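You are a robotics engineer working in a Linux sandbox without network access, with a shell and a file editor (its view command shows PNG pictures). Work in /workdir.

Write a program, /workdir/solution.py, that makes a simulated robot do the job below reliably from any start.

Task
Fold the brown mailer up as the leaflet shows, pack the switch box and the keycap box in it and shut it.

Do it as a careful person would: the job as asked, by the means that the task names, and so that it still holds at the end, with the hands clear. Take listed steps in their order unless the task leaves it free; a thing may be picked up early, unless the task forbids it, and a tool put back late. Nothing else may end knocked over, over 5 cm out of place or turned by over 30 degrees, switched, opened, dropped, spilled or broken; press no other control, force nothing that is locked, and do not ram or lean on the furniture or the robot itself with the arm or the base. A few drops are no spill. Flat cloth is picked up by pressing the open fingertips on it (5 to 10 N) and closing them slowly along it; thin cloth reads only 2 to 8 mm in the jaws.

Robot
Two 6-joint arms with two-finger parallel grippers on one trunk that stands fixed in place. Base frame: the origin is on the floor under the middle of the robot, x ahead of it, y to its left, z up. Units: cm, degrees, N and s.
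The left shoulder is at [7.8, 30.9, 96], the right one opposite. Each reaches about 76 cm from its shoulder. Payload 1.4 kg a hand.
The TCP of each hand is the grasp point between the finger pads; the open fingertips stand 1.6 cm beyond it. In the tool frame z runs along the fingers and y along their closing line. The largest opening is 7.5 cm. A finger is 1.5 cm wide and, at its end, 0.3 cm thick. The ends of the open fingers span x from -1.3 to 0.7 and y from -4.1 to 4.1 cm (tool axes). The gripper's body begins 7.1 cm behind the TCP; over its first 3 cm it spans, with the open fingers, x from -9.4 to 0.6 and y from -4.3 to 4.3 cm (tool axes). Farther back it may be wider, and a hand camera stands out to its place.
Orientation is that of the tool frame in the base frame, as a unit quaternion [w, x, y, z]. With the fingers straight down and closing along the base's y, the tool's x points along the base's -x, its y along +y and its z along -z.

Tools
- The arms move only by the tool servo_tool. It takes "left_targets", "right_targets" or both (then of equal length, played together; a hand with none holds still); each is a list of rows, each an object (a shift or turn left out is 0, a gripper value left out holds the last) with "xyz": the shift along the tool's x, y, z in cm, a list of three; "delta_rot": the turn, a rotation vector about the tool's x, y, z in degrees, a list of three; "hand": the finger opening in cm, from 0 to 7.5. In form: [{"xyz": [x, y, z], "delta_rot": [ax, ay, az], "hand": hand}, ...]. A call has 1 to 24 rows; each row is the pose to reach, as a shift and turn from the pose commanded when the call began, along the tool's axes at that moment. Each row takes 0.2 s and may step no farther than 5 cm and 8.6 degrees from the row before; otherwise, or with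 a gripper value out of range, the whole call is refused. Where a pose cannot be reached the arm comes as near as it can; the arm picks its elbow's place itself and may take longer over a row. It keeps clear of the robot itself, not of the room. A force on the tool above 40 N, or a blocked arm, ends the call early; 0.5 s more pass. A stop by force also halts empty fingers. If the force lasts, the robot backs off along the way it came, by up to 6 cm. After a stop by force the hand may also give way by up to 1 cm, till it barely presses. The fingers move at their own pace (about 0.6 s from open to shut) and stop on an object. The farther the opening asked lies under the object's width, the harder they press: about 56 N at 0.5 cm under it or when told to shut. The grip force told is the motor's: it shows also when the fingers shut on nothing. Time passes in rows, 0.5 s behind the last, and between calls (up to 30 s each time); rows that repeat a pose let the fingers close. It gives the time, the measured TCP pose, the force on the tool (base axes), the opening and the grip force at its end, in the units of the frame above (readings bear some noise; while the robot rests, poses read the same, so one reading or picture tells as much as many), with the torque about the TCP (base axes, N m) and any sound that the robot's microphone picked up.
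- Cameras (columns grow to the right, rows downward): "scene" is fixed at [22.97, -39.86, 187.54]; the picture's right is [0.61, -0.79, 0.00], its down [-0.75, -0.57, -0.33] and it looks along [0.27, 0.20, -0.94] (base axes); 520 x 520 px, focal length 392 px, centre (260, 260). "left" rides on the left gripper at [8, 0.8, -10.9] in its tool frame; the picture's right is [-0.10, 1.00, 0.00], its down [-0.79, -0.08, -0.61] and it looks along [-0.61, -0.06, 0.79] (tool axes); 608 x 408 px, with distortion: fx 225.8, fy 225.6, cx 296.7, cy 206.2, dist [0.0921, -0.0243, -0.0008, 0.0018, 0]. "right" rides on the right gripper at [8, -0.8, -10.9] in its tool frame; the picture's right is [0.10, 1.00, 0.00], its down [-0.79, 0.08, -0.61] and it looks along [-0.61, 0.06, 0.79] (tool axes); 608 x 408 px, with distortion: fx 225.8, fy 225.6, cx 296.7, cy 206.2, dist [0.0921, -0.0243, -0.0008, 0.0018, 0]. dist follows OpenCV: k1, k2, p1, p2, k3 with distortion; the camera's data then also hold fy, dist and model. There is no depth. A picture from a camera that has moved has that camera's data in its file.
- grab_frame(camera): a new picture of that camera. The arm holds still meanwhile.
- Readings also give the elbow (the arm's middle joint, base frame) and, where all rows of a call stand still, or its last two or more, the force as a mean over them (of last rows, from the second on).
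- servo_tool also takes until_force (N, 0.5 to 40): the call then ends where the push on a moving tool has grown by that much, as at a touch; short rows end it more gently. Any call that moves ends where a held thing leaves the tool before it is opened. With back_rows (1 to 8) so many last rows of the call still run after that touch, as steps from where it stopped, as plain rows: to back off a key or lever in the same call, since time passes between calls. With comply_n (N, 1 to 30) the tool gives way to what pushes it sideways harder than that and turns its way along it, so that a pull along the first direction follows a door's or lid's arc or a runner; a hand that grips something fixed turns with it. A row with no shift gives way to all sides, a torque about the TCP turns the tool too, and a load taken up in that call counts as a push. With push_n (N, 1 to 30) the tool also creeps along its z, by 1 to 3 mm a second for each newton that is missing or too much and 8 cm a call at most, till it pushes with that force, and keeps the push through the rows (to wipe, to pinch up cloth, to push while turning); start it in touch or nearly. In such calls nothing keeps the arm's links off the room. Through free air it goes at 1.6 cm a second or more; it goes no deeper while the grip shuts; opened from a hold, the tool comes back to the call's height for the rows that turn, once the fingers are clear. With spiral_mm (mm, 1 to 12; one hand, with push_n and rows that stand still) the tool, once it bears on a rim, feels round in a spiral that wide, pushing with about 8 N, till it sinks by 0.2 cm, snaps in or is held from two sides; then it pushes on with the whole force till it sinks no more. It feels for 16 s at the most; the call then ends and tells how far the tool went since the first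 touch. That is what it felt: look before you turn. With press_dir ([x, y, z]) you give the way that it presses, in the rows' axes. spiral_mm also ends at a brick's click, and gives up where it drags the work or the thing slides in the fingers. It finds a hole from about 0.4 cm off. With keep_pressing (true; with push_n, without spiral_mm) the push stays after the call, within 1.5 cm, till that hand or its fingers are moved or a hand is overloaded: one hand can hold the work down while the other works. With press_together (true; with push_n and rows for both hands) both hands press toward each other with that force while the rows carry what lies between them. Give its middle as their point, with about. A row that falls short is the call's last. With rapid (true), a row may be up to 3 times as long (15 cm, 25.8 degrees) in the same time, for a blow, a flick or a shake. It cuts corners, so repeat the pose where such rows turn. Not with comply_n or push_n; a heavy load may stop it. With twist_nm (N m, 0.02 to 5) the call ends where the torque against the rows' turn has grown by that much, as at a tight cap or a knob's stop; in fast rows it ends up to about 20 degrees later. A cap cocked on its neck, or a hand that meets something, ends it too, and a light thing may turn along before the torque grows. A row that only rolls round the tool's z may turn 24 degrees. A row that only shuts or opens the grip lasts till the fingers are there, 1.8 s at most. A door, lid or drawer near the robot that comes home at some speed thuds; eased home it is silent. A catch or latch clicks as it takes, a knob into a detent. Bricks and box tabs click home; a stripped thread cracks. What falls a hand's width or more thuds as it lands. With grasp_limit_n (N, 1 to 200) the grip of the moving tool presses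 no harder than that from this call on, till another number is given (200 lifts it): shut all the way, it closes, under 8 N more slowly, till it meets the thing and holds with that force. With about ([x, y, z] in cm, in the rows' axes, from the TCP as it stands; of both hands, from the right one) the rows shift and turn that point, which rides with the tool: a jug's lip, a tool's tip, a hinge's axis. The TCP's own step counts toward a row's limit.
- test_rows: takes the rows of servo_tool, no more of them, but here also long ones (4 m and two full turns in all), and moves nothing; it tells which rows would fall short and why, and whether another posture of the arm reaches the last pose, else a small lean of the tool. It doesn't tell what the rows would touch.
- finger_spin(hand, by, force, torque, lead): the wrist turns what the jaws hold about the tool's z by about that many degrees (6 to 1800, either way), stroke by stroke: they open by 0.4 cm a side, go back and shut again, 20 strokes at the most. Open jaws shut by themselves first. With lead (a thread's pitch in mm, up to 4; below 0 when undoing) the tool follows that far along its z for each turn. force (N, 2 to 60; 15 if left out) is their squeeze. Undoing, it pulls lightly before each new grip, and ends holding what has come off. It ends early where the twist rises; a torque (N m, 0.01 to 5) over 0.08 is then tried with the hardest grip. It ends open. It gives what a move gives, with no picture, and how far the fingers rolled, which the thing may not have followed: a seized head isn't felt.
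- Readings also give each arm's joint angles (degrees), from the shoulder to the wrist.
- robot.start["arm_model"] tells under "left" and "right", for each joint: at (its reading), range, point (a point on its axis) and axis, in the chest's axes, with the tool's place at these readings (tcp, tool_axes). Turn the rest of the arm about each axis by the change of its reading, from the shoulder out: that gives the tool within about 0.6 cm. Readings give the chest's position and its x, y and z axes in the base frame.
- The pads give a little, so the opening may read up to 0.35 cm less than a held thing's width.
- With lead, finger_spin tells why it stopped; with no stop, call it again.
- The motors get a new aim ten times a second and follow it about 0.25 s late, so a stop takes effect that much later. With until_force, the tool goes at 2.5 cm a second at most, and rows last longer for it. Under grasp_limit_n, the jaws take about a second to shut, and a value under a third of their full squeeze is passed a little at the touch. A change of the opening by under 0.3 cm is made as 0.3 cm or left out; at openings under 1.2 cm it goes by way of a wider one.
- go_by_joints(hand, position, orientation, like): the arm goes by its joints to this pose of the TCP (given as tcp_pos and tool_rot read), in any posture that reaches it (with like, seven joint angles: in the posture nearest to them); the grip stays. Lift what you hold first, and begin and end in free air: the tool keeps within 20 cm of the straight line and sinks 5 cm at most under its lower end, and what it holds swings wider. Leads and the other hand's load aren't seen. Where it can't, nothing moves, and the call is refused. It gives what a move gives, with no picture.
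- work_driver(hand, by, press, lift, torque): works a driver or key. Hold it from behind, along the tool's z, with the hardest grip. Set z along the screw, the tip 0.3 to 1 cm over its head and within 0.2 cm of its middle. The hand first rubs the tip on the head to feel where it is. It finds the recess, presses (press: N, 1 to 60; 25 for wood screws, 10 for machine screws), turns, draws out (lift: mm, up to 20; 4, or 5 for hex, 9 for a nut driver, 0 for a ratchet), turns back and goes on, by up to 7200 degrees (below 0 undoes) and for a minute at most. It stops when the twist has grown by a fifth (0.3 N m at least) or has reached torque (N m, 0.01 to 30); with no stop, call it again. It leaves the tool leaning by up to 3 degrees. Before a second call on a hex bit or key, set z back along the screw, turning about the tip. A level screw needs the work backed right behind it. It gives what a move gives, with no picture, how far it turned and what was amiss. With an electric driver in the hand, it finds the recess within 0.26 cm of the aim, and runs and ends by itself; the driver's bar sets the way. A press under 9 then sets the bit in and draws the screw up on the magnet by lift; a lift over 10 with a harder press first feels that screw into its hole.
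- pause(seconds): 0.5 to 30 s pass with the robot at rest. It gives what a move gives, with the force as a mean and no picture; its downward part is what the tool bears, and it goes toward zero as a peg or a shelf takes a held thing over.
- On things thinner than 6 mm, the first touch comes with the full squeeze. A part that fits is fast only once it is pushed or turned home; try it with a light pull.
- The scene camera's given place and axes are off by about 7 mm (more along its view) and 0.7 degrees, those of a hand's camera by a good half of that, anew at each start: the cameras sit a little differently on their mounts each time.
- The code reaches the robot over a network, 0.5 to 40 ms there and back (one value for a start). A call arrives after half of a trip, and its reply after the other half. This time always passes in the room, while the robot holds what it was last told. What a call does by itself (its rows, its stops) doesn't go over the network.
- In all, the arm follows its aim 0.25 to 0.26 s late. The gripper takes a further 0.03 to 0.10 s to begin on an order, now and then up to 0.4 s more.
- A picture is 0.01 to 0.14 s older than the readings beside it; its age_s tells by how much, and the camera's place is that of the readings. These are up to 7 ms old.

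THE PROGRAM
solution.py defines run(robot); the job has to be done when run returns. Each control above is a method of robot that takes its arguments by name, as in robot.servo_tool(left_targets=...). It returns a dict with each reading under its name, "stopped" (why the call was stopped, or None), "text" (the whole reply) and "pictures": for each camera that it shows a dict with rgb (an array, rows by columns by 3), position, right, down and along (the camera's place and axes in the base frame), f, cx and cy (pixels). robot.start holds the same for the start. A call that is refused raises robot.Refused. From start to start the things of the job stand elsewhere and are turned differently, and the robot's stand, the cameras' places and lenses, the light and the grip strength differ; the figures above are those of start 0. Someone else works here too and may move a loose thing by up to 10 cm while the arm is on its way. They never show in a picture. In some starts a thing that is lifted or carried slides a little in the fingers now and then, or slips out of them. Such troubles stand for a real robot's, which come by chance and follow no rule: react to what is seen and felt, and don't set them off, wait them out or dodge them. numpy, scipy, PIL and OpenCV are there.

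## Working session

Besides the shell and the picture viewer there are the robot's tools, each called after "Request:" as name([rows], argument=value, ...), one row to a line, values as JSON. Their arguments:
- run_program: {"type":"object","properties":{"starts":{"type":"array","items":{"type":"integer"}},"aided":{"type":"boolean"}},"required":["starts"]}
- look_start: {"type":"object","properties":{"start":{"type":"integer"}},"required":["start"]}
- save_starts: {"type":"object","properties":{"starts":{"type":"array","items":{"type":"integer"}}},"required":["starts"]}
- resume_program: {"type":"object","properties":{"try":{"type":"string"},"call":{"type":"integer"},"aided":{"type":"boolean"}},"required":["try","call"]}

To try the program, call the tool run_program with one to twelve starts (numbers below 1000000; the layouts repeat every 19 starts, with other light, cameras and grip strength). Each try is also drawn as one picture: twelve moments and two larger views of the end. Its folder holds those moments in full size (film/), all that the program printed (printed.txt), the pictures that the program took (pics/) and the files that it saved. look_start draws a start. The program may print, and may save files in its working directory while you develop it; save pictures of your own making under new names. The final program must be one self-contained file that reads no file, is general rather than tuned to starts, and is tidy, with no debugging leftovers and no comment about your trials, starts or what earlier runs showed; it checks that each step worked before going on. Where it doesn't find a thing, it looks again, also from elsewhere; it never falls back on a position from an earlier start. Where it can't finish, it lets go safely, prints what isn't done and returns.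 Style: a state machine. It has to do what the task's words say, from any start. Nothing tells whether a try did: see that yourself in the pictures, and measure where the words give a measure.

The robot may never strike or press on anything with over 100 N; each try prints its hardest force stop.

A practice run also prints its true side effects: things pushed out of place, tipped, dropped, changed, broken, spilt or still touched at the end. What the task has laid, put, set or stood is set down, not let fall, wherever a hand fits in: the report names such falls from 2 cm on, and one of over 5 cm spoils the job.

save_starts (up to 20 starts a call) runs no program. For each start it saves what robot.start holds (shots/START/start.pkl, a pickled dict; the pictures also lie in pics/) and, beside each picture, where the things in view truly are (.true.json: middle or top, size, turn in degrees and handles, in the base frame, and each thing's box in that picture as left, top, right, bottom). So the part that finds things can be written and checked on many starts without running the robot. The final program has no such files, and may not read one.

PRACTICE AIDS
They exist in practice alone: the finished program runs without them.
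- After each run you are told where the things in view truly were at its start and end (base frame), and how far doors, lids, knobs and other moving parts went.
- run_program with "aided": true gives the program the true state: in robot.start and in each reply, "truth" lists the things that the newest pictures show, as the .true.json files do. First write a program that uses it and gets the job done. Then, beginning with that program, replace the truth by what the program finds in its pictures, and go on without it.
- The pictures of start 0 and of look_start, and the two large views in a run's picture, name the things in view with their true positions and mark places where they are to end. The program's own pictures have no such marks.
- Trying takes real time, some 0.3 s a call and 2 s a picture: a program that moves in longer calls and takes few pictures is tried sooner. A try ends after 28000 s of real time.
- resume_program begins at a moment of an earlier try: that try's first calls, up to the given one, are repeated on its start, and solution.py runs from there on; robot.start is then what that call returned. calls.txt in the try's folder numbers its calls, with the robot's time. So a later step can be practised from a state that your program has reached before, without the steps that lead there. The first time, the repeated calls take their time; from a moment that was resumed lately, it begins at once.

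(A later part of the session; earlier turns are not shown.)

```bash
cd /workdir && wc -l src/* && cat src/a_motion.py
```

```text
  253 src/a_motion.py
  130 src/b_model.py
  315 src/c_vision.py
  109 src/d_hand.py
  676 src/e_job.py
 1483 total
import numpy as np
import cv2

HANDS = ("left", "right")
UP = np.array([0.0, 0.0, 1.0])
TIP = 1.4            # from the TCP to the fingertips, cm


# ---------------------------------------------------------------- geometry

def vec(*a):
    return np.array(a, float)


def unit(v):
    v = np.asarray(v, float)
    return v / np.linalg.norm(v)


def exp_rot(v):
    return cv2.Rodrigues(np.asarray(v, float))[0]


def log_rot(R):
    w = 0.5 * vec(R[2, 1] - R[1, 2], R[0, 2] - R[2, 0], R[1, 0] - R[0, 1])
    s, c = np.linalg.norm(w), 0.5 * (np.trace(R) - 1)
    if s < 1e-5:
        return w if c > 0 else cv2.Rodrigues(R)[0].ravel()
    return w * np.arctan2(s, c) / s


def rot(axis, deg):
    return exp_rot(unit(axis) * np.radians(deg))


def square(R):
    u, _, vt = np.linalg.svd(R)
    return u @ vt


def quat_matrix(q):
    w, x, y, z = unit(q)
    return np.array([[1 - 2 * (y * y + z * z), 2 * (x * y - w * z), 2 * (x * z + w * y)],
                     [2 * (x * y + w * z), 1 - 2 * (x * x + z * z), 2 * (y * z - w * x)],
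                     [2 * (x * z - w * y), 2 * (y * z + w * x), 1 - 2 * (x * x + y * y)]])


def heading(deg):
    return vec(np.cos(np.radians(deg)), np.sin(np.radians(deg)), 0)


def wrap(deg):
    return (deg + 180) % 360 - 180


def lean(toward, deg, yaw):
    """Tool axes: upright with the camera looking along yaw, then the fingers swung by deg toward a heading."""
    upright = np.column_stack([-heading(yaw), heading(yaw + 90), -UP])
    return rot(heading(toward - 90), deg) @ upright


class Aim:
    """A fingertip pose, with the jaw opening and the force that the tip is to exert."""

    def __init__(self, p, R, grip=None, force=(0, 0, 0)):
        self.p, self.R, self.grip, self.force = np.array(p, float), R, grip, np.array(force, float)

    def toward(self, other, s):
        R = self.R @ exp_rot(s * log_rot(self.R.T @ other.R))
        return Aim(self.p + s * (other.p - self.p), R, other.grip, self.force + s * (other.force - self.force))

    def shifted(self, d, grip=None, force=(0, 0, 0)):
        return Aim(self.p + d, self.R, grip, force)


# ---------------------------------------------------------------- arms

class Blocked(Exception):
    """A move ended early."""


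class Arm:
    """One arm: kinematics, calibration, and aims that make up for the joints' friction and softness."""

    PLAY = np.radians([0.26, 0.12, 0.55, 0.45, 0.42, 0.38])     # lag of a moving joint behind its aim
    SAG = np.radians([0, 0.27, -0.1, 0, 0, 0])
    STIFFNESS = vec(80, 80, 80, 10, 10, 10) * 100               # N cm / rad
    JOINTS = [0, 1, 3, 4, 5, 6]

    def __init__(self, name, start):
        model, k = start["arm_model"][name], self.JOINTS
        chest = np.array(start["chest position"], float)
        self.name = name
        self.home = np.radians(model["at"])[k]
        self.limits = np.radians(model["range"])[k]
        self.points = np.array(model["point"])[k] + chest
        self.axes = np.array([unit(a) for a in np.array(model["axis"])[k]])
        self.R0 = square(np.array(model["tool_axes"]).T)
        self.p0 = np.array(model["tcp"]) + chest + TIP * self.R0[:, 2]
        self.offset = np.zeros(6)        # true joint angles less the read ones
        self.read(start)
        self.resync()

    def fk(self, q):
        """Fingertip place, tool axes and Jacobian."""
        R, t, points, axes = np.eye(3), np.zeros(3), np.empty((6, 3)), np.empty((6, 3))
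        for i in range(6):
            points[i], axes[i] = R @ self.points[i] + t, R @ self.axes[i]
            r = exp_rot(self.axes[i] * (q[i] - self.home[i]))
            t, R = t + R @ (self.points[i] - r @ self.points[i]), R @ r
        p = R @ self.p0 + t
        return p, R @ self.R0, np.vstack([np.cross(axes, p - points).T, axes.T])

    def ik(self, p, R, q, margin=0.0):
        """Joint angles nearest to a pose, and what is left of the error; the tip's place goes before its axes."""
        weight = vec(1, 1, 1, 6, 6, 6)
        low, high = self.limits[:, 0] + margin, self.limits[:, 1] - margin
        low[2] += 3 * margin
        for _ in range(40):
            here, axes, J = self.fk(q)
            e, J = weight * np.r_[p - here, log_rot(R @ axes.T)], weight[:, None] * J
            step = np.linalg.solve(J.T @ J + 0.3 * np.eye(6), J.T @ e)
            free = ~((q <= low) & (step < 0) | (q >= high) & (step > 0))
            if not free.all():
                J = J * free
                step = np.linalg.solve(J.T @ J + 0.3 * np.eye(6), J.T @ e)
            q = np.clip(q + step * min(1.0, 0.4 / (np.abs(step).max() + 1e-12)), low, high)
            if np.abs(step).max() < 1e-4:
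                break
        return q, np.linalg.norm(e)

    def read(self, reply):
        n = self.name
        R = quat_matrix(reply[n + "_tool_rot"])
        self.reading = (np.array(reply[n + "_tcp_pos"], float), R)
        self.q = self.ik(self.reading[0] + TIP * R[:, 2], R, np.radians(reply[n + "_joint angles"])[self.JOINTS], -0.05)[0]
        self.gap = reply[n + "_finger_gap"]
        self.force = np.array(reply[n + "_ft_force"], float)

    def pose(self):
        """Where the fingertips truly are."""
        return Aim(*self.fk(self.q + self.offset)[:2])

    def resync(self):
        self.sent = self.reading
        self.goal, self.q_goal = self.pose(), self.q.copy()
        self.lead, self.nudge, self.effort = np.zeros(6), np.zeros(6), np.zeros(6)

    def command(self, aim):
        """The TCP pose to send so that the fingertips get to aim."""
        q = self.ik(aim.p, aim.R, self.q_goal + self.offset, np.radians(5))[0] - self.offset
        step = q - self.q_goal
        self.lead = np.clip(self.lead + 6 * step / np.radians(0.5), -1, 1)
        self.nudge *= np.exp(-np.abs(step) / np.radians(2))
        self.goal, self.q_goal = aim, q
        _, R, J = self.fk(q)
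        shoulder = vec(0, 1, 0, 0, 0, 0) * np.radians(abs(J[2, 1] - np.cross(J[3:, 1], 13 * R[:, 2])[2]))
        q = q + self.lead * (self.PLAY + 0.019 * shoulder) + self.SAG - 0.01 * shoulder
        q = q + self.nudge + self.effort + J[:3].T @ aim.force / self.STIFFNESS
        p, R, _ = self.fk(np.clip(q, self.limits[:, 0] + 0.03, self.limits[:, 1] - 0.03))
        return p - TIP * R[:, 2], R

    def miss(self):
        return self.fk(self.q_goal + self.offset)[0] - self.pose().p

    def correct(self):
        """Lean each joint's aim toward what is left of its error."""
        J = self.fk(self.q_goal)[2] * vec(1, 1, 1, 12, 12, 12)[:, None]
        e = np.linalg.solve(J.T @ J + 60 * np.eye(6), J.T @ J @ (self.q_goal - self.q))
        off = np.abs(e) > np.radians(0.1)
        self.nudge = np.clip(self.nudge + 0.8 * e * (off & (self.lead * np.sign(e) > 0.7)), -0.05, 0.05)
        self.lead = np.where(off, np.sign(e), self.lead)

    def strain(self, most):
        """Push harder toward the aim, by no more than so many newtons."""
        levers = np.maximum(np.linalg.norm(self.fk(self.q_goal)[2][:3], axis=0), 6)
        effort = self.effort + 0.9 * (self.q_goal - self.q)
        self.effort = np.clip(effort, -most * levers / self.STIFFNESS, most * levers / self.STIFFNESS)


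class Rig:
    """Both arms, moved along paths of fingertip aims."""

    def __init__(self, robot):
        self.robot, self.reply, self.heard = robot, robot.start, ""
        self.arms = {h: Arm(h, robot.start) for h in HANDS}

    def take(self, reply):
        self.reply = reply
        self.heard += " ".join(line for line in reply["text"].split("\n") if "click" in line or "thud" in line)
        for arm in self.arms.values():
            arm.read(reply)

    def move(self, paths, speed=18.0, **options):
        """Play the hands' paths together, point by point; speed in cm/s."""
        paths = {h: p if isinstance(p, list) else [p] for h, p in paths.items()}
        rows = {h: [] for h in paths}
        for k in range(max(map(len, paths.values()))):
            legs = {h: (self.arms[h].goal, p[min(k, len(p) - 1)]) for h, p in paths.items()}
            count = max(max(np.linalg.norm(b.p - a.p) / (0.2 * speed), np.linalg.norm(log_rot(a.R.T @ b.R)) / 0.11,
                            np.linalg.norm(b.force - a.force) / 2.0, 1) for a, b in legs.values())
            count = int(np.ceil(count - 1e-6))
            for i in range(1, count + 1):
                for h, (a, b) in legs.items():
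                    rows[h].append((*self.arms[h].command(a.toward(b, i / count)), b.grip))
        self.send(rows, options)

    def send(self, rows, options):
        rows = self.subdivide(rows)
        for first in range(0, len(next(iter(rows.values()))), 24):
            targets = {}
            for h, line in rows.items():
                p0, R0 = self.arms[h].sent
                targets[h + "_targets"] = [
                    {"xyz": (R0.T @ (p - p0)).tolist(), "delta_rot": np.degrees(log_rot(R0.T @ R)).tolist(),
                     **({} if grip is None else {"hand": float(grip)})} for p, R, grip in line[first:first + 24]]
                self.arms[h].sent = line[first:first + 24][-1][:2]
            self.take(self.robot.servo_tool(**targets, **options))
            if self.reply["stopped"] or "out of reach" in self.reply["text"]:
                for h in rows:
                    self.arms[h].resync()
                raise Blocked(self.reply["stopped"] or
                              next(line for line in self.reply["text"].split("\n") if "out of reach" in line))

    def subdivide(self, rows):
        """Split the rows that step farther than the servo allows."""
        last = {h: Aim(*self.arms[h].sent) for h in rows}
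        out = {h: [] for h in rows}
        for step in zip(*rows.values()):
            aims = {h: Aim(*row) for h, row in zip(rows, step)}
            count = int(1 + max(max(np.linalg.norm(a.p - last[h].p) / 4.7, np.linalg.norm(log_rot(last[h].R.T @ a.R)) / 0.14)
                                for h, a in aims.items()))
            for h, a in aims.items():
                out[h] += [(b.p, b.R, b.grip) for b in (last[h].toward(a, (i + 1) / count) for i in range(count))]
            last = aims
        return out

    def settle(self, hands, within=0.15, tries=3):
        """Bring the hands onto their aims by what the readings tell."""
        for _ in range(tries):
            off = [self.arms[h] for h in hands if np.linalg.norm(self.arms[h].miss()) > within]
            if not off:
                break
            for arm in off:
                arm.correct()
            self.move({arm.name: arm.goal for arm in off})

    def anchor(self, hand):
        """In free air, give the servo an absolute aim; rows count from it."""
        self.arms[hand].resync()
        self.take(self.robot.go_by_joints(hand=hand, position=self.reply[hand + "_tcp_pos"],
                                          orientation=self.reply[hand + "_tool_rot"],
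                                          like=self.reply[hand + "_joint angles"]))
```

```bash
cd /workdir && cat src/b_model.py && cat src/d_hand.py
```

```text
# ---------------------------------------------------------------- the mailer and the boxes

TABLE = 74.0         # height of the table top
BOARD = 0.3          # thickness of the card
MID = BOARD / 2


def whole(half):
    return half + [(u, -v) for u, v in half[::-1] if v]


def cut_blank():
    """The flat blank's panels as name: (parent, point on the crease, direction away from it, outline).

    u runs from the floor's middle toward the lid and v to the left; a name's last sign tells the side.
    """
    panels = {
        "floor": (None, (0, 0), (1, 0), whole([(-5.15, 8.85), (5.15, 8.85)])),
        "front": ("floor", (-5.15, 0), (-1, 0), whole([(-9.9, 0), (-10.2, 0.7), (-10.9, 1), (-10.9, 8.5), (-5.15, 8.5)])),
        "back": ("floor", (5.15, 0), (1, 0), whole([(5.15, 8.5), (11, 8.5)])),
        "lid": ("back", (11, 0), (1, 0), whole([(11, 7.75), (20.93, 7.75)])),
        "flap": ("lid", (20.93, 0), (1, 0), whole([(20.93, 7.3), (24.5, 7.2), (25.6, 6.7), (26.05, 5.7)])),
    }
    ear = [(5.5, 8.5), (5.5, 13), (5.8, 13.3), (9.2, 13.3), (10.75, 11), (10.75, 8.5)]
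    wing = [(11.2, 7.75), (11.9, 9.6), (13.5, 11.3), (15.8, 12.65), (18.3, 12.65), (20.2, 7.75)]
    for s, tag in ((1, "+"), (-1, "-")):
        for name, parent, crease, outline in (
                ("front_ear", "front", 8.5, [(-u, v) for u, v in ear]),
                ("back_ear", "back", 8.5, ear),
                ("wing", "lid", 7.75, wing),
                ("outer", "floor", 8.85, [(-5.15, 8.85), (-5.15, 14.62), (5.15, 14.62), (5.15, 8.85)]),
                ("top", "outer" + tag, 14.62, [(-4.8, 14.62), (-4.8, 15.32), (4.8, 15.32), (4.8, 14.62)]),
                ("inner", "top" + tag, 15.32, [(-4.75, 15.32), (-4.75, 20.95), (4.75, 20.95), (4.75, 15.32)])):
            panels[name + tag] = (parent, (0, s * crease), (0, s), [(u, s * v) for u, v in outline])
    return panels


PANELS = cut_blank()
NAMES = list(PANELS)
CREASES = NAMES[1:]


def lineage(name):
    """The creases that carry a panel."""
    return [] if name == "floor" else [name] + lineage(PANELS[name][0])


def panel_raster():
    """The flat blank at ten cells to the cm, each cell holding its panel's number."""
    raster = np.full((600, 600), -1, np.int32)
    for k, name in enumerate(NAMES):
        cv2.fillPoly(raster, [np.int32(np.round(np.array(PANELS[name][3])[:, ::-1] * 10 + 300))], k)
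    return raster


RASTER = panel_raster()


def panel_at(uv):
    cell = np.clip(uv * 10 + 300.5, 0, 599).astype(int)
    return RASTER[cell[..., 0], cell[..., 1]]


def rim_samples():
    """Points along the panels' outlines: place, outward normal, panel, and the crease they lie on (or -1)."""
    rows = []
    for k, name in enumerate(NAMES):
        outline = np.array(PANELS[name][3], float)
        for a, b in zip(outline, np.roll(outline, -1, 0)):
            count, d = int(np.linalg.norm(b - a) / 0.5), unit(b - a)
            n = vec(d[1], -d[0]) * (1 if panel_at((a + b) / 2 + 0.2 * vec(-d[1], d[0])) == k else -1)
            for i in range(count if count > 1 else 0):
                p = a + (b - a) * (i + 0.5) / count
                other = panel_at(p + 0.16 * n)
                joined = other >= 0 and (PANELS[name][0] == NAMES[other] or PANELS[NAMES[other]][0] == name)
                rows.append((*p, *n, k, max(k, other) if joined else -1))
    rows = np.array(rows)
    return rows[:, :2], rows[:, 2:4], rows[:, 4].astype(int), rows[:, 5].astype(int)


RIM, RIM_NORMAL, RIM_PANEL, RIM_CREASE = rim_samples()


class Mailer:
    """Where the mailer's floor lies, and how far each crease is folded."""

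    def __init__(self, x, y, yaw):
        self.pose = vec(x, y, yaw)
        self.fold = dict.fromkeys(CREASES, 0.0)
        self.doubt = {}                  # how far off the angle of each crease that has been worked may be

    def frames(self, **fold):
        """For each panel the turn and shift that take it from the flat blank to its place, in the floor's axes."""
        frames = {"floor": (np.eye(3), np.zeros(3))}
        for name in CREASES:
            parent, pivot, away, _ = PANELS[name]
            R, t = frames[parent]
            r = exp_rot(np.radians(fold.get(name, self.fold[name])) * vec(away[1], -away[0], 0))
            pivot = vec(*pivot, MID)
            frames[name] = (R @ r, t + R @ (pivot - r @ pivot))
        return frames

    def place(self):
        return rot(UP, self.pose[2]), vec(*self.pose[:2], TABLE)

    def placed(self):
        """The panels' turns and the shifts of their middle planes, in the base frame."""
        R0, t0 = self.place()
        R, t = map(np.array, zip(*self.frames().values()))
        return R0 @ R, (t + MID * R[:, :, 2]) @ R0.T + t0

    def polygons(self):
        return [np.array(PANELS[name][3]) @ R[:, :2].T + t for name, R, t in zip(NAMES, *self.placed())]


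class Box:
    """One of the things to pack; pose is its middle and the heading of its length."""

    HEIGHT = 1.7

    def __init__(self, name, length, width, colour):
        self.name, self.length, self.width, self.colour = name, length, width, colour
        self.pose, self.base, self.packed = None, TABLE, False

    def corners(self, pose):
        along, across = self.length / 2 * heading(pose[2]), self.width / 2 * heading(pose[2] + 90)
        return np.array([vec(*pose[:2], self.base + z) + a * along + b * across
                         for z in (0, self.HEIGHT) for a, b in ((1, 1), (1, -1), (-1, -1), (-1, 1))])


# ---------------------------------------------------------------- hands at work on the mailer

U, V = vec(1, 0, 0), vec(0, 1, 0)


class Setback(Exception):
    """A step didn't work; the hands are to let go and take stock."""


def polar(deg):
    return np.cos(np.radians(deg)), np.sin(np.radians(deg))


def slant(inward, forward):
    """Tool axes with the jaws closing across v, the fingers swung toward the mailer's middle and toward its lid."""
    return rot(U, -inward) @ lean(0, forward, 0)


def crosswise(inward):
    """Tool axes with the jaws closing along u and the fingers swung toward the mailer's middle."""
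    return lean(-90, inward, -90)


def by_finger(p, R, gap, finger, force=(0, 0, 0)):
    """The aim that puts the pad of one finger (+1 or -1 along the tool's y) at p."""
    return Aim(np.asarray(p) - finger * gap / 2 * R[:, 1], R, gap, force)


def backed(aim, distance):
    return Aim(aim.p - distance * aim.R[:, 2], aim.R, aim.grip)


def gripping(aim, grip, rows=4):
    """Rows that stand still while the jaws move."""
    return [Aim(aim.p, aim.R, grip, aim.force)] * rows


class Hand:
    """One hand, with aims in the mailer's frame as seen from its own side: for the right hand v is mirrored."""

    def __init__(self, name, rig, mailer):
        self.name, self.rig, self.arm, self.mailer = name, rig, rig.arms[name], mailer
        self.sign = 1 if name == "left" else -1
        self.mirror = np.diag([1.0, self.sign, 1.0])
        self.latched = False             # whether the side wall on this hand's side is locked
        self.way_out = []                # aims that free the hand from where it works

    def mirrored(self, aim):
        m = self.mirror
        return Aim(m @ aim.p, m @ aim.R @ m, aim.grip, m @ aim.force)

    def world(self, aim):
        (R, t), aim = self.mailer.place(), self.mirrored(aim)
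        return Aim(R @ aim.p + t, R @ aim.R, aim.grip, R @ aim.force)

    def local(self, aim):
        R, t = self.mailer.place()
        return self.mirrored(Aim(R.T @ (aim.p - t), R.T @ aim.R, aim.grip, R.T @ aim.force))

    def here(self):
        return self.local(self.arm.goal)

    def travel(self, *aims, speed=18.0, settle=False):
        """Move through aims given in the base frame."""
        self.rig.move({self.name: list(aims)}, speed)
        if settle:
            self.rig.settle([self.name])

    def go(self, *aims, **options):
        self.travel(*map(self.world, aims), **options)

    def push(self, *aims, speed=4.0, tries=1):
        """Move against resistance, and push harder where the hand falls short."""
        self.go(*aims, speed=speed)
        for _ in range(tries):
            if np.linalg.norm(self.arm.miss()) > 0.25:
                self.arm.strain(6)
                self.travel(self.arm.goal)

    def relax(self):
        self.arm.effort = np.zeros(6)

    def crease(self, name):
        return name if name in PANELS else name + ("+" if self.sign > 0 else "-")

    def angle(self, name):
        return self.mailer.fold[self.crease(name)]

    def expect(self, doubt, **fold):
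        """Note the angles that creases should have now, give or take doubt."""
        for name, angle in fold.items():
            self.mailer.fold[self.crease(name)], self.mailer.doubt[self.crease(name)] = angle, doubt

    def on(self, panel, u, v, w=0.0, **fold):
        """Where a point of the flat blank gets to, with some creases at other angles than now."""
        R, t = self.mailer.frames(**{self.crease(name): angle for name, angle in fold.items()})[self.crease(panel)]
        return self.mirror @ (R @ self.mirror @ vec(u, v, w) + t)

    def natural(self, p):
        """The tool axes that come easiest to the arm at a point on the table."""
        x, y = p[0] - 8, p[1] - 31 * self.sign
        toward = np.degrees(np.arctan2(y, x))
        return lean(toward, np.interp(np.hypot(x, y), [30, 44, 66], [5, 10, 54]), toward)

    def reaches(self, aim):
        """Whether the arm gets to an aim in the base frame with room to spare in its joints."""
        return self.arm.ik(aim.p, aim.R, self.arm.q, np.radians(10))[1] < 0.3
```

```bash
cd /workdir && sed -n 1,400p src/e_job.py
```

```text
# ---------------------------------------------------------------- the job

PARK = Aim((33, 35, 96), lean(0, 10, 0), 7.5)
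TURN = 43            # the mailer's heading while a hand reaches round its walls


def footprint(polygons, mask=None):
    """The cells of the table map that the polygons cover."""
    mask = np.zeros(CELLS.shape[:2], np.uint8) if mask is None else mask
    for polygon in polygons:
        cv2.fillPoly(mask, [np.int32(8 * (polygon[:, :2] - CELLS[0, 0, :2])[:, ::-1])], 1, shift=3)
    return mask


class Job:
    """The state machine: each state does one step, and what is seen after it decides on the next."""

    TRIES = {"survey": 5, "calibrate": 4, "clear_table": 8, "place": 10, "pack": 8}

    def __init__(self, robot):
        self.robot, self.rig = robot, Rig(robot)
        self.sight, self.mailer = Sight(self.rig), Mailer(45, 0, 0)
        self.left, self.right = self.hands = [Hand(name, self.rig, self.mailer) for name in HANDS]
        self.boxes = [Box("switch box", 9.0, 4.6, "yellow"), Box("keycap box", 8.5, 4.0, "purple")]
        self.views, self.free, self.spot = [], None, None
        self.cleared, self.tries = False, {}
        self.state = ("survey",)

    def other(self, hand):
        return self.right if hand is self.left else self.left

    # ------------------------------------------------------------ looking

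    def look(self, *hands, slack=(1.0, 1.0, 3.0)):
        """Update the mailer from these hands' pictures; gives how far it lay from where it was thought to be."""
        before, views = self.mailer.pose.copy(), [self.sight.view(hand.name) for hand in hands]
        self.sight.track(self.mailer, views, slack)
        return np.abs((self.mailer.pose - before) / (1, 1, 4)).max()

    def approach(self, hand, *path):
        """Take a free hand along a path, and look from its end till the mailer is where it is thought to be."""
        for _ in range(3):
            hand.go(*path)
            self.rig.anchor(hand.name)
            path = path[-1:]
            if self.look(hand) < 1.5:
                return
        raise Setback("the mailer doesn't stay where it was seen")

    def park(self, *hands):
        self.rig.move({hand.name: hand.mirrored(PARK) for hand in hands})

    def leave(self, hand):
        """Let go and draw the hand out of the mailer."""
        path, hand.way_out = hand.way_out, []
        hand.relax()
        if path:
            hand.go(*gripping(hand.here().shifted(0), path[0].grip, 3), *path, speed=12)

    def survey(self):
        """Find the flat blank."""
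        tries = self.tries[self.state]
        spot = Aim((33 + 3 * (tries % 2 == 0), (17, 28, 13)[(tries - 1) % 3], 103), lean(0, 15 + 3 * tries, 0), 7.5)
        self.rig.move({hand.name: hand.mirrored(spot) for hand in self.hands})
        self.views = [self.sight.view(name) for name in HANDS]
        for pose in self.sight.search(self.mailer, self.views, range(34, 62, 7), range(-28, 29, 7), range(-180, 180, 24))[:3]:
            self.mailer.pose = pose
            for view in self.views:
                view.R, view.t, _ = view.eye.pose(view.q)
            if self.sight.fit(self.mailer, self.views, (5, 5, 10), {}, WIDE, sway=8) > 0.75:
                return ("calibrate",)
        return ("survey",)

    def calibrate(self):
        """Learn where the hands and their cameras truly are, from pictures of the blank in several postures."""
        for hand in self.hands:
            self.park(self.other(hand))
            middle = vec(np.clip(self.mailer.pose[0] + 2, 44, 49), np.clip(hand.sign * self.mailer.pose[1], 0, 12), TABLE)
            for R in (slant(-14, 22), slant(4, 44), slant(42, 8), lean(-90, 36, -85), lean(-20, 14, -40), lean(0, 25, 28)):
                camera = middle - 33 * R @ vec(-0.34, 0, 0.94)
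                camera[0] = max(camera[0], 23)
                hand.travel(hand.mirrored(Aim(camera + R @ vec(-8, 0, 12.3), R, 7.5)))
                self.views.append(self.sight.view(hand.name))
                if self.sight.fit(self.mailer, self.views[-1:], (0.01, 0.01, 0.01), {}, WIDE, sway=12) < 0.6:
                    self.views.pop()
                    break
        self.park(*self.hands)
        found = self.sight.fit(self.mailer, self.views, (2, 2, 4), {}, (4, 3, 3, 2), learn=True)
        sway = max(np.linalg.norm(view.eye.pose(view.q)[1] - view.t) for view in self.views)
        for hand in self.hands:
            hand.arm.resync()
        if len(self.views) < 14 or found < 0.7 or sway > 0.8:
            return ("survey",)
        self.choose_spot()
        return ("clear_table",)

    def choose_spot(self):
        """Map the free table, and choose where the mailer is folded."""
        for box in self.boxes:
            box.pose = self.sight.find_box(box, self.views)
        taken = footprint(self.mailer.polygons() + [box.corners(box.pose)[:4] for box in self.boxes if box.pose is not None])
        free = np.uint8(self.sight.bare_table(self.views)) | cv2.dilate(taken, np.ones((7, 7), np.uint8))
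        self.free = cv2.morphologyEx(free, cv2.MORPH_CLOSE, np.ones((5, 5), np.uint8))
        ys = CELLS[0, :, 1]
        blocked = ys[self.free[38:60].mean(0) < 0.6]
        right, left = max(blocked[blocked < -15], default=-60), min(blocked[blocked > 15], default=60)
        self.free[:, (ys <= right) | (ys >= left)] = 0
        self.spot = vec(46, min(max(0, right + 29), max(left - 32, (left + right) / 2)))
        self.views = []

    # ------------------------------------------------------------ the boxes

    def find_box(self, box, hand):
        """Look for a box from above, first where it was last seen."""
        last = [] if box.pose is None else [(box.pose[0] - 6, hand.sign * box.pose[1], 92), (box.pose[0] - 9, hand.sign * box.pose[1], 101)]
        for x, y, z in last + [(36, 26, 101), (36, 8, 101), (46, 20, 101), (38, 40, 101), (40, -4, 101)]:
            p = vec(min(x, 48), hand.sign * y, z)
            hand.travel(Aim(p, hand.natural(p + (z - TABLE) / 3 * U), 7.5))
            pose = self.sight.find_box(box, [self.sight.view(hand.name)])
            if pose is not None:
                box.pose = pose
                return True
        return False

    @staticmethod
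    def box_grip(box, pose, lift=0.0, grip=None, forward=22):
        """The aim, in the base frame, of a hand that holds the box at pose."""
        return Aim((*pose[:2], box.base + 0.85 + lift), lean(pose[2], forward, pose[2]), grip)

    def handy(self, hand, pose):
        """The pose with its heading turned, if need be, to the end that suits the hand's wrist."""
        toward = np.degrees(np.arctan2(pose[1] - 30 * hand.sign, pose[0] - 6))
        return vec(*pose[:2], toward + (pose[2] - toward + 90) % 180 - 90)

    def pick(self, box, hand):
        """Grip a box across its width and lift it clear of the table."""
        if not self.find_box(box, hand):
            raise Setback(f"the {box.name} isn't to be seen")
        for _ in range(3):
            box.pose = self.handy(hand, box.pose)
            hand.travel(self.box_grip(box, box.pose, 10, 7.5), self.box_grip(box, box.pose, 6, 7.5, 12))
            self.rig.anchor(hand.name)
            before, pose = box.pose, self.sight.find_box(box, [self.sight.view(hand.name)])
            if pose is None:
                raise Setback(f"the {box.name} is gone from under the hand")
            box.pose = vec(*pose[:2], before[2] + (pose[2] - before[2] + 90) % 180 - 90)
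            if np.abs((box.pose - before) / (1, 1, 10)).max() < 1.5:
                break
        else:
            raise Setback(f"the {box.name} doesn't stay where it was seen")
        hand.travel(self.box_grip(box, box.pose, 2.5, box.width + 2), settle=True)
        low = self.box_grip(box, box.pose)
        hand.travel(low, speed=6, settle=True)
        self.rig.move({hand.name: gripping(low, 0, 6)}, grasp_limit_n=20)
        hand.travel(low.shifted(1.0 * UP), speed=5)
        self.check_box(box, hand)

    def check_box(self, box, hand):
        if abs(hand.arm.gap - box.width + 0.1) > 0.45:
            raise Setback(f"the {box.name} isn't in the jaws")

    def set_down(self, box, hand, low):
        """Lower the box till the hand is at low, and let go."""
        hand.travel(low.shifted(1.5 * UP), speed=6, settle=True)
        self.check_box(box, hand)
        hand.travel(low, speed=2, settle=True)
        if hand.arm.miss()[2] < -1:
            raise Setback(f"the {box.name} rests on something")
        self.rig.move({hand.name: gripping(low, box.width + 0.7, 4)}, grasp_limit_n=200)
        hand.travel(low.shifted(3 * UP), low.shifted(8 * UP), speed=10)

    def room(self, box):
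        """For each cell of the table, how far it is from all that the folding sweeps and from other things."""
        trial, mask = Mailer(0, 0, 0), np.zeros_like(self.free)
        stops = np.array([self.mailer.pose, (*self.spot, -5), (*self.spot, TURN)])
        stops[0, 2] = wrap(stops[0, 2])
        for a, b in zip(stops, stops[1:]):
            for trial.pose in np.linspace(a, b, 25):
                footprint(trial.polygons(), mask)
        footprint([np.array([(-4, -26), (4, -26), (4, 26), (-4, 26)]) + self.spot], mask)
        footprint([other.corners(other.pose)[:4] for other in self.boxes if other is not box and other.pose is not None], mask)
        return cv2.distanceTransform(1 - mask, cv2.DIST_L2, 5), cv2.distanceTransform(self.free, cv2.DIST_L2, 5)

    def clear_table(self):
        """Move a box out of the way of the folding, if one is in it."""
        for box, hand in zip(self.boxes, self.hands):
            if box.pose is None and not self.find_box(box, hand):
                raise Setback(f"the {box.name} isn't to be seen")
            swept, free = self.room(box)

            def margin(pose, distances):
                rim = np.linspace(box.corners(pose)[:4], np.roll(box.corners(pose)[:4], 1, 0), 5)[..., :2] - CELLS[0, 0, :2]
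                return cv2.remap(distances, np.float32(rim[..., 1]), np.float32(rim[..., 0]), cv2.INTER_LINEAR).min()
            if margin(box.pose, swept) > 0.8:
                continue
            start = self.handy(hand, box.pose)
            poses = [vec(x, hand.sign * y, start[2] + turn) for x in np.arange(34, 66, 1.5) for y in np.arange(8, 46, 1.5)
                     for turn in range(-90, 91, 30)]
            poses.sort(key=lambda pose: -min(margin(pose, swept), margin(pose, free) - 0.5, 2.5)
                       + 0.02 * np.linalg.norm((pose - start) / (1, 1, 10)))
            goal = next(pose for pose in poses if hand.reaches(self.box_grip(box, pose, 7, forward=14)))
            self.pick(box, hand)
            goal[2] = box.pose[2] + (goal[2] - box.pose[2] + 90) % 180 - 90
            if not hand.reaches(self.box_grip(box, goal, 7, forward=14)):
                goal[2] -= 180 * np.sign(goal[2] - box.pose[2])
            height = 1.0 if min(margin(pose, free) for pose in np.linspace(box.pose, goal, 12)) > 0.5 else 5.5
            hand.travel(self.box_grip(box, box.pose, height), self.box_grip(box, goal, height), speed=12)
            self.set_down(box, hand, self.box_grip(box, goal, -0.1))
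            box.pose = goal
            self.park(hand)
        self.cleared = True

    # ------------------------------------------------------------ placing the blank

    def nudge(self, hands, corner, outward, goal):
        """Slide the blank to goal with fingertips that stand in inner corners of its outline, one opposite the other."""
        mailer = self.mailer

        def aims(gap, height, down=0.0):
            result, (turned, t) = {}, mailer.place()
            for hand, side in zip(hands, (1, -1)):
                p = turned @ vec(*corner, 0) * side + t
                R = hand.natural(p)
                size = np.abs(turned.T @ R[:, :2]) @ (0.6, 0.35)
                result[hand.name] = Aim(p + turned @ (side * vec(*outward, 0) * (size + gap)) + (height + size[2]) * UP, R, 0, -down * UP)
            return result
        for _ in range(3):
            self.rig.move(aims(0.8, 10))
            for hand in hands:
                self.rig.anchor(hand.name)
            if self.look(*hands) < 1.5:
                break
        self.rig.move(aims(0.8, 1.2))
        self.rig.settle([hand.name for hand in hands])
        path = [aims(0.8, 0.1, 2.5)]
        self.rig.move(path[0], 2)
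        for mailer.pose in np.linspace(mailer.pose, goal, 9):
            path.append(aims(0.05, 0.1, 2.5))
            for name, aim in path[-1].items():
                aim.force += 2 * unit(aim.p - path[-2][name].p + 1e-6 * UP)
        self.rig.move({name: [step[name] for step in path[1:]] for name in path[0]}, 5)
        self.rig.move({name: [aims(0.6, 0.3)[name], aims(1, 10)[name]] for name in path[0]})
        self.look(*hands, slack=(2, 2, 6))

    def place(self):
        """Bring the blank toward its spot: swing it round by its lid's end, or slide it between both hands."""
        pose = self.mailer.pose
        pose[2] = wrap(pose[2])
        if abs(pose[2]) < 42:
            sign = 1 if pose[2] < -5 else -1
            return self.nudge(self.hands, (5.2 * sign, 13.3), (sign, 1), (*self.spot, -5))
        hand = self.left if pose[2] > 0 else self.right
        yaw = hand.sign * max(abs(pose[2]) - 55, 32)
        self.park(self.other(hand))
        self.nudge([hand], (20.5, 7.4 * hand.sign), (1, hand.sign), (*(pose + 2 * heading(yaw) - 4 * heading(pose[2]))[:2], yaw))

    # ------------------------------------------------------------ the front and back walls

    def hold_floor(self, hand, u):
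        spot = Aim((u, 4, 0.45), slant(np.interp(hand.sign * self.mailer.pose[2], [-45, 0], [8, 20]), 14 + abs(self.mailer.pose[2]) / 3), 0)
        self.approach(hand, spot.shifted(12 * UP, 0))
        hand.go(spot.shifted(1.5 * UP), settle=True)
        hand.way_out = [spot.shifted(UP, 0), spot.shifted(12 * UP, 0)]
        hand.go(spot, spot.shifted(0, force=-12 * UP), speed=2)

    def peel(self, hand, wall, top):
        """Bend an ear up off the table by pressing a fingertip against its end and lifting."""
        u = 7.3 if wall == "back" else -7.3

        def edge(angle, out=0.0, z=0.0, inward=0.0, lift=0.0, down=0.0):
            c, s = polar(angle)
            p = (u, 8.5 + (4.8 + out) * c + MID * s, MID + (4.8 + out) * s - MID * c + z)
            return by_finger(p, slant(8, 5), 4.5, 1, (0, -inward * c - lift * s, lift * c - inward * s - down))
        self.approach(hand, edge(0, 1, 9))
        hand.go(edge(0, 0.8, 1.2), settle=True)
        hand.go(edge(0, 0.8), edge(0, 0.8, down=1.5), speed=2)
        hand.go(edge(0, inward=1, down=1.5), edge(0, inward=4, down=1.5), speed=1.5)
        hand.go(*(edge(angle, inward=4, lift=min(angle / 15, 1.2)) for angle in (0, 5, 10, 20, 30, 40, 50, top)), speed=4)
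        hand.go(edge(top), edge(top, 2, 2), speed=8)
        hand.expect(14, **{wall + "_ear": 24})

    def take_ear(self, hand, wall, u, R, top):
        """Get a finger under an ear, which is peeled up first if it lies flat."""
        under = by_finger((u, 11.2, 0.75), R, 3.3, 1)
        for _ in range(3):
            if hand.angle(wall + "_ear") < 17:
                self.peel(hand, wall, top)
            self.approach(hand, under.shifted(vec(0, 4, 6), 3.3))
            if hand.angle(wall + "_ear") >= 17:
                hand.go(under.shifted(vec(0, 3.5, 0.2)), settle=True)
                hand.go(under, speed=5)
                return
        raise Setback(f"the {wall} ear stays flat")

    def check_pinch(self, hand, what, least=0.1, most=0.45):
        if not least < hand.arm.gap < most:
            raise Setback(f"the jaws read {hand.arm.gap:.2f} cm at {what}")

    def lift_front(self):
        """Bend the front wall up off the table by its ear."""
        hand = self.left

        def ear(angle, grip=0):
            return Aim(hand.on("front_ear", -7.4, 10.7, MID, front_ear=42, front=angle), rot(V, angle) @ slant(48, 42), grip)
        self.hold_floor(self.right, -3)
        self.take_ear(hand, "front", -7.4, slant(46, 40), 60)
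        hand.go(*gripping(ear(0), 0, 5))
        self.check_pinch(hand, "the front ear")
        hand.go(*(ear(angle).shifted(0, 0, -min(angle / 15, 2) * UP) for angle in (15, 30, 45, 58, 68)), speed=4)
        hand.go(ear(50), *gripping(ear(33), 0, 1), *gripping(ear(33), 3, 3), backed(ear(33, 3), 6), speed=8)
        hand.expect(12, front=27, front_ear=24)
        self.leave(self.right)
        self.park(self.right)
        self.look(hand)

    @staticmethod
    def front_grip(angle, grip=0, down=0.0, r=2.2):
        c, s = polar(angle)
        return Aim((-5.15 - r * c, 3, MID + r * s), rot(V, max(angle, 45) - 90) @ crosswise(28), grip, -down * UP)

    def hold_front(self, hand):
        """Pinch the front wall, coming down along it from its edge."""
        self.approach(hand, self.front_grip(hand.angle("front"), r=7.5).shifted(vec(0, 3, 5), 4.5))
        angle = hand.angle("front")
        grip = self.front_grip(max(angle, 45))
        hand.go(self.front_grip(angle, 4.5, r=7.3), settle=True)
        hand.way_out = [backed(grip.shifted(0, 2.6), 1), backed(grip.shifted(0, 2.6), 9)]
        hand.go(self.front_grip(angle + 2, 4.5, r=5), self.front_grip(max(angle, 40), 2.6, r=3.6), grip.shifted(0, 1.8),
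                *gripping(grip, 0), speed=6)
        self.check_pinch(hand, "the front wall")

    def carry(self, hand, yaw, aim):
        """Slide the mailer, held with the hand at aim, to its spot and to a heading."""
        path, start = [], self.mailer.pose.copy()
        for self.mailer.pose in np.linspace(start, (*self.spot, yaw), 2 + int(abs(yaw - start[2]) / 12))[1:]:
            path.append(hand.world(aim))
        hand.travel(*path, speed=8, settle=True)

    def fold_front(self):
        """Turn the mailer by its front wall, and bend the wall well over so that it stays up."""
        hand = self.left
        self.hold_front(hand)
        hand.go(self.front_grip(60, down=2), self.front_grip(75, down=2), speed=5)
        self.carry(hand, TURN, self.front_grip(60))
        hand.go(*(self.front_grip(angle, down=3) for angle in (75, 100, 120, 135, 146)), speed=4)
        self.robot.pause(seconds=14)
        hand.go(self.front_grip(120, down=1), self.front_grip(88, down=1), speed=4)
        hand.go(*gripping(self.front_grip(86), 3, 3), backed(self.front_grip(86, 3), 9))
        hand.expect(10, front=82, front_ear=10)
        self.approach(hand, Aim((0, 17, 13), slant(20, 5), 4.5))

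    def fold_back(self):
        """Swing the back wall and the lid up by the back ear."""
        hand = self.left

        def ear(angle, grip=0, down=0.0):
            bend = np.interp(angle, [0, 45, 80, 120], [55, 22, 0, -15])
            return Aim(hand.on("back_ear", 8.6, 11.3, MID, back_ear=bend, back=angle),
                       rot(V, -angle) @ slant(90 - bend, -32), grip, -down * UP)
        self.hold_floor(self.right, 1.5)
        self.take_ear(hand, "back", 8.6, slant(42, -20), 65)
        hand.go(ear(0, 2.5), *gripping(ear(0), 0), speed=5)
        self.check_pinch(hand, "the back ear")
        self.leave(self.right)
        self.park(self.right)
        hand.go(*(ear(angle, down=min(angle / 10, 3)) for angle in (15, 30, 45, 60, 75, 90, 105, 120, 135, 146)), speed=4)
        self.robot.pause(seconds=14)
        hand.go(*(ear(angle, down=1) for angle in (125, 105, 85)), speed=5)
        hand.go(*gripping(ear(85), 3, 3), backed(ear(85, 3), 7))
        hand.expect(10, back=80, back_ear=-4)
        hand.expect(5, lid=3)
        self.approach(hand, Aim((1, 19, 15), slant(38, 8), 7.5))

    # ------------------------------------------------------------ the ears and the side walls

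    def push_ear(self, hand, wall):
        """Push an ear in, far past square, so that it springs back to about square."""
        name, sign = wall + "_ear", 1 if wall == "back" else -1
        inward, forward = {"back": ((48, 48, 48, 48, 35, 15), (0, 5, 10, 25, 42, 50)),
                           "front": ((10, 10, 20, 25, 30, 30), (42, 40, 35, 30, 25, 18))}[wall]

        def behind(angle):
            R = slant(*(np.interp(angle, np.arange(0, 151, 30), turns) for turns in (inward, forward)))
            return Aim(hand.on(name, 7.75 * sign, 11.9, -0.5, **{name: angle}), R, 0)
        self.approach(hand, behind(min(hand.angle(name), 60) - 15).shifted(vec(0, 5, 7), 0))
        first = min(hand.angle(name), 60) - 15
        hand.go(behind(first).shifted(vec(0, 3, 3)), settle=True)
        hand.go(behind(first), speed=8)
        hand.go(*map(behind, np.linspace(first, 153, 12)[1:]), speed=4)
        self.robot.pause(seconds=3)
        hand.go(*map(behind, (135, 120, 100, 80)), speed=8)
        hand.go(backed(behind(80), 8))
        hand.expect(25, **{name: 76})
        hand.expect(10, **{wall: hand.angle(wall)})

    def fold_ears(self, hand):
        for attempt in range(3):
            for wall in ("back", "front"):
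```

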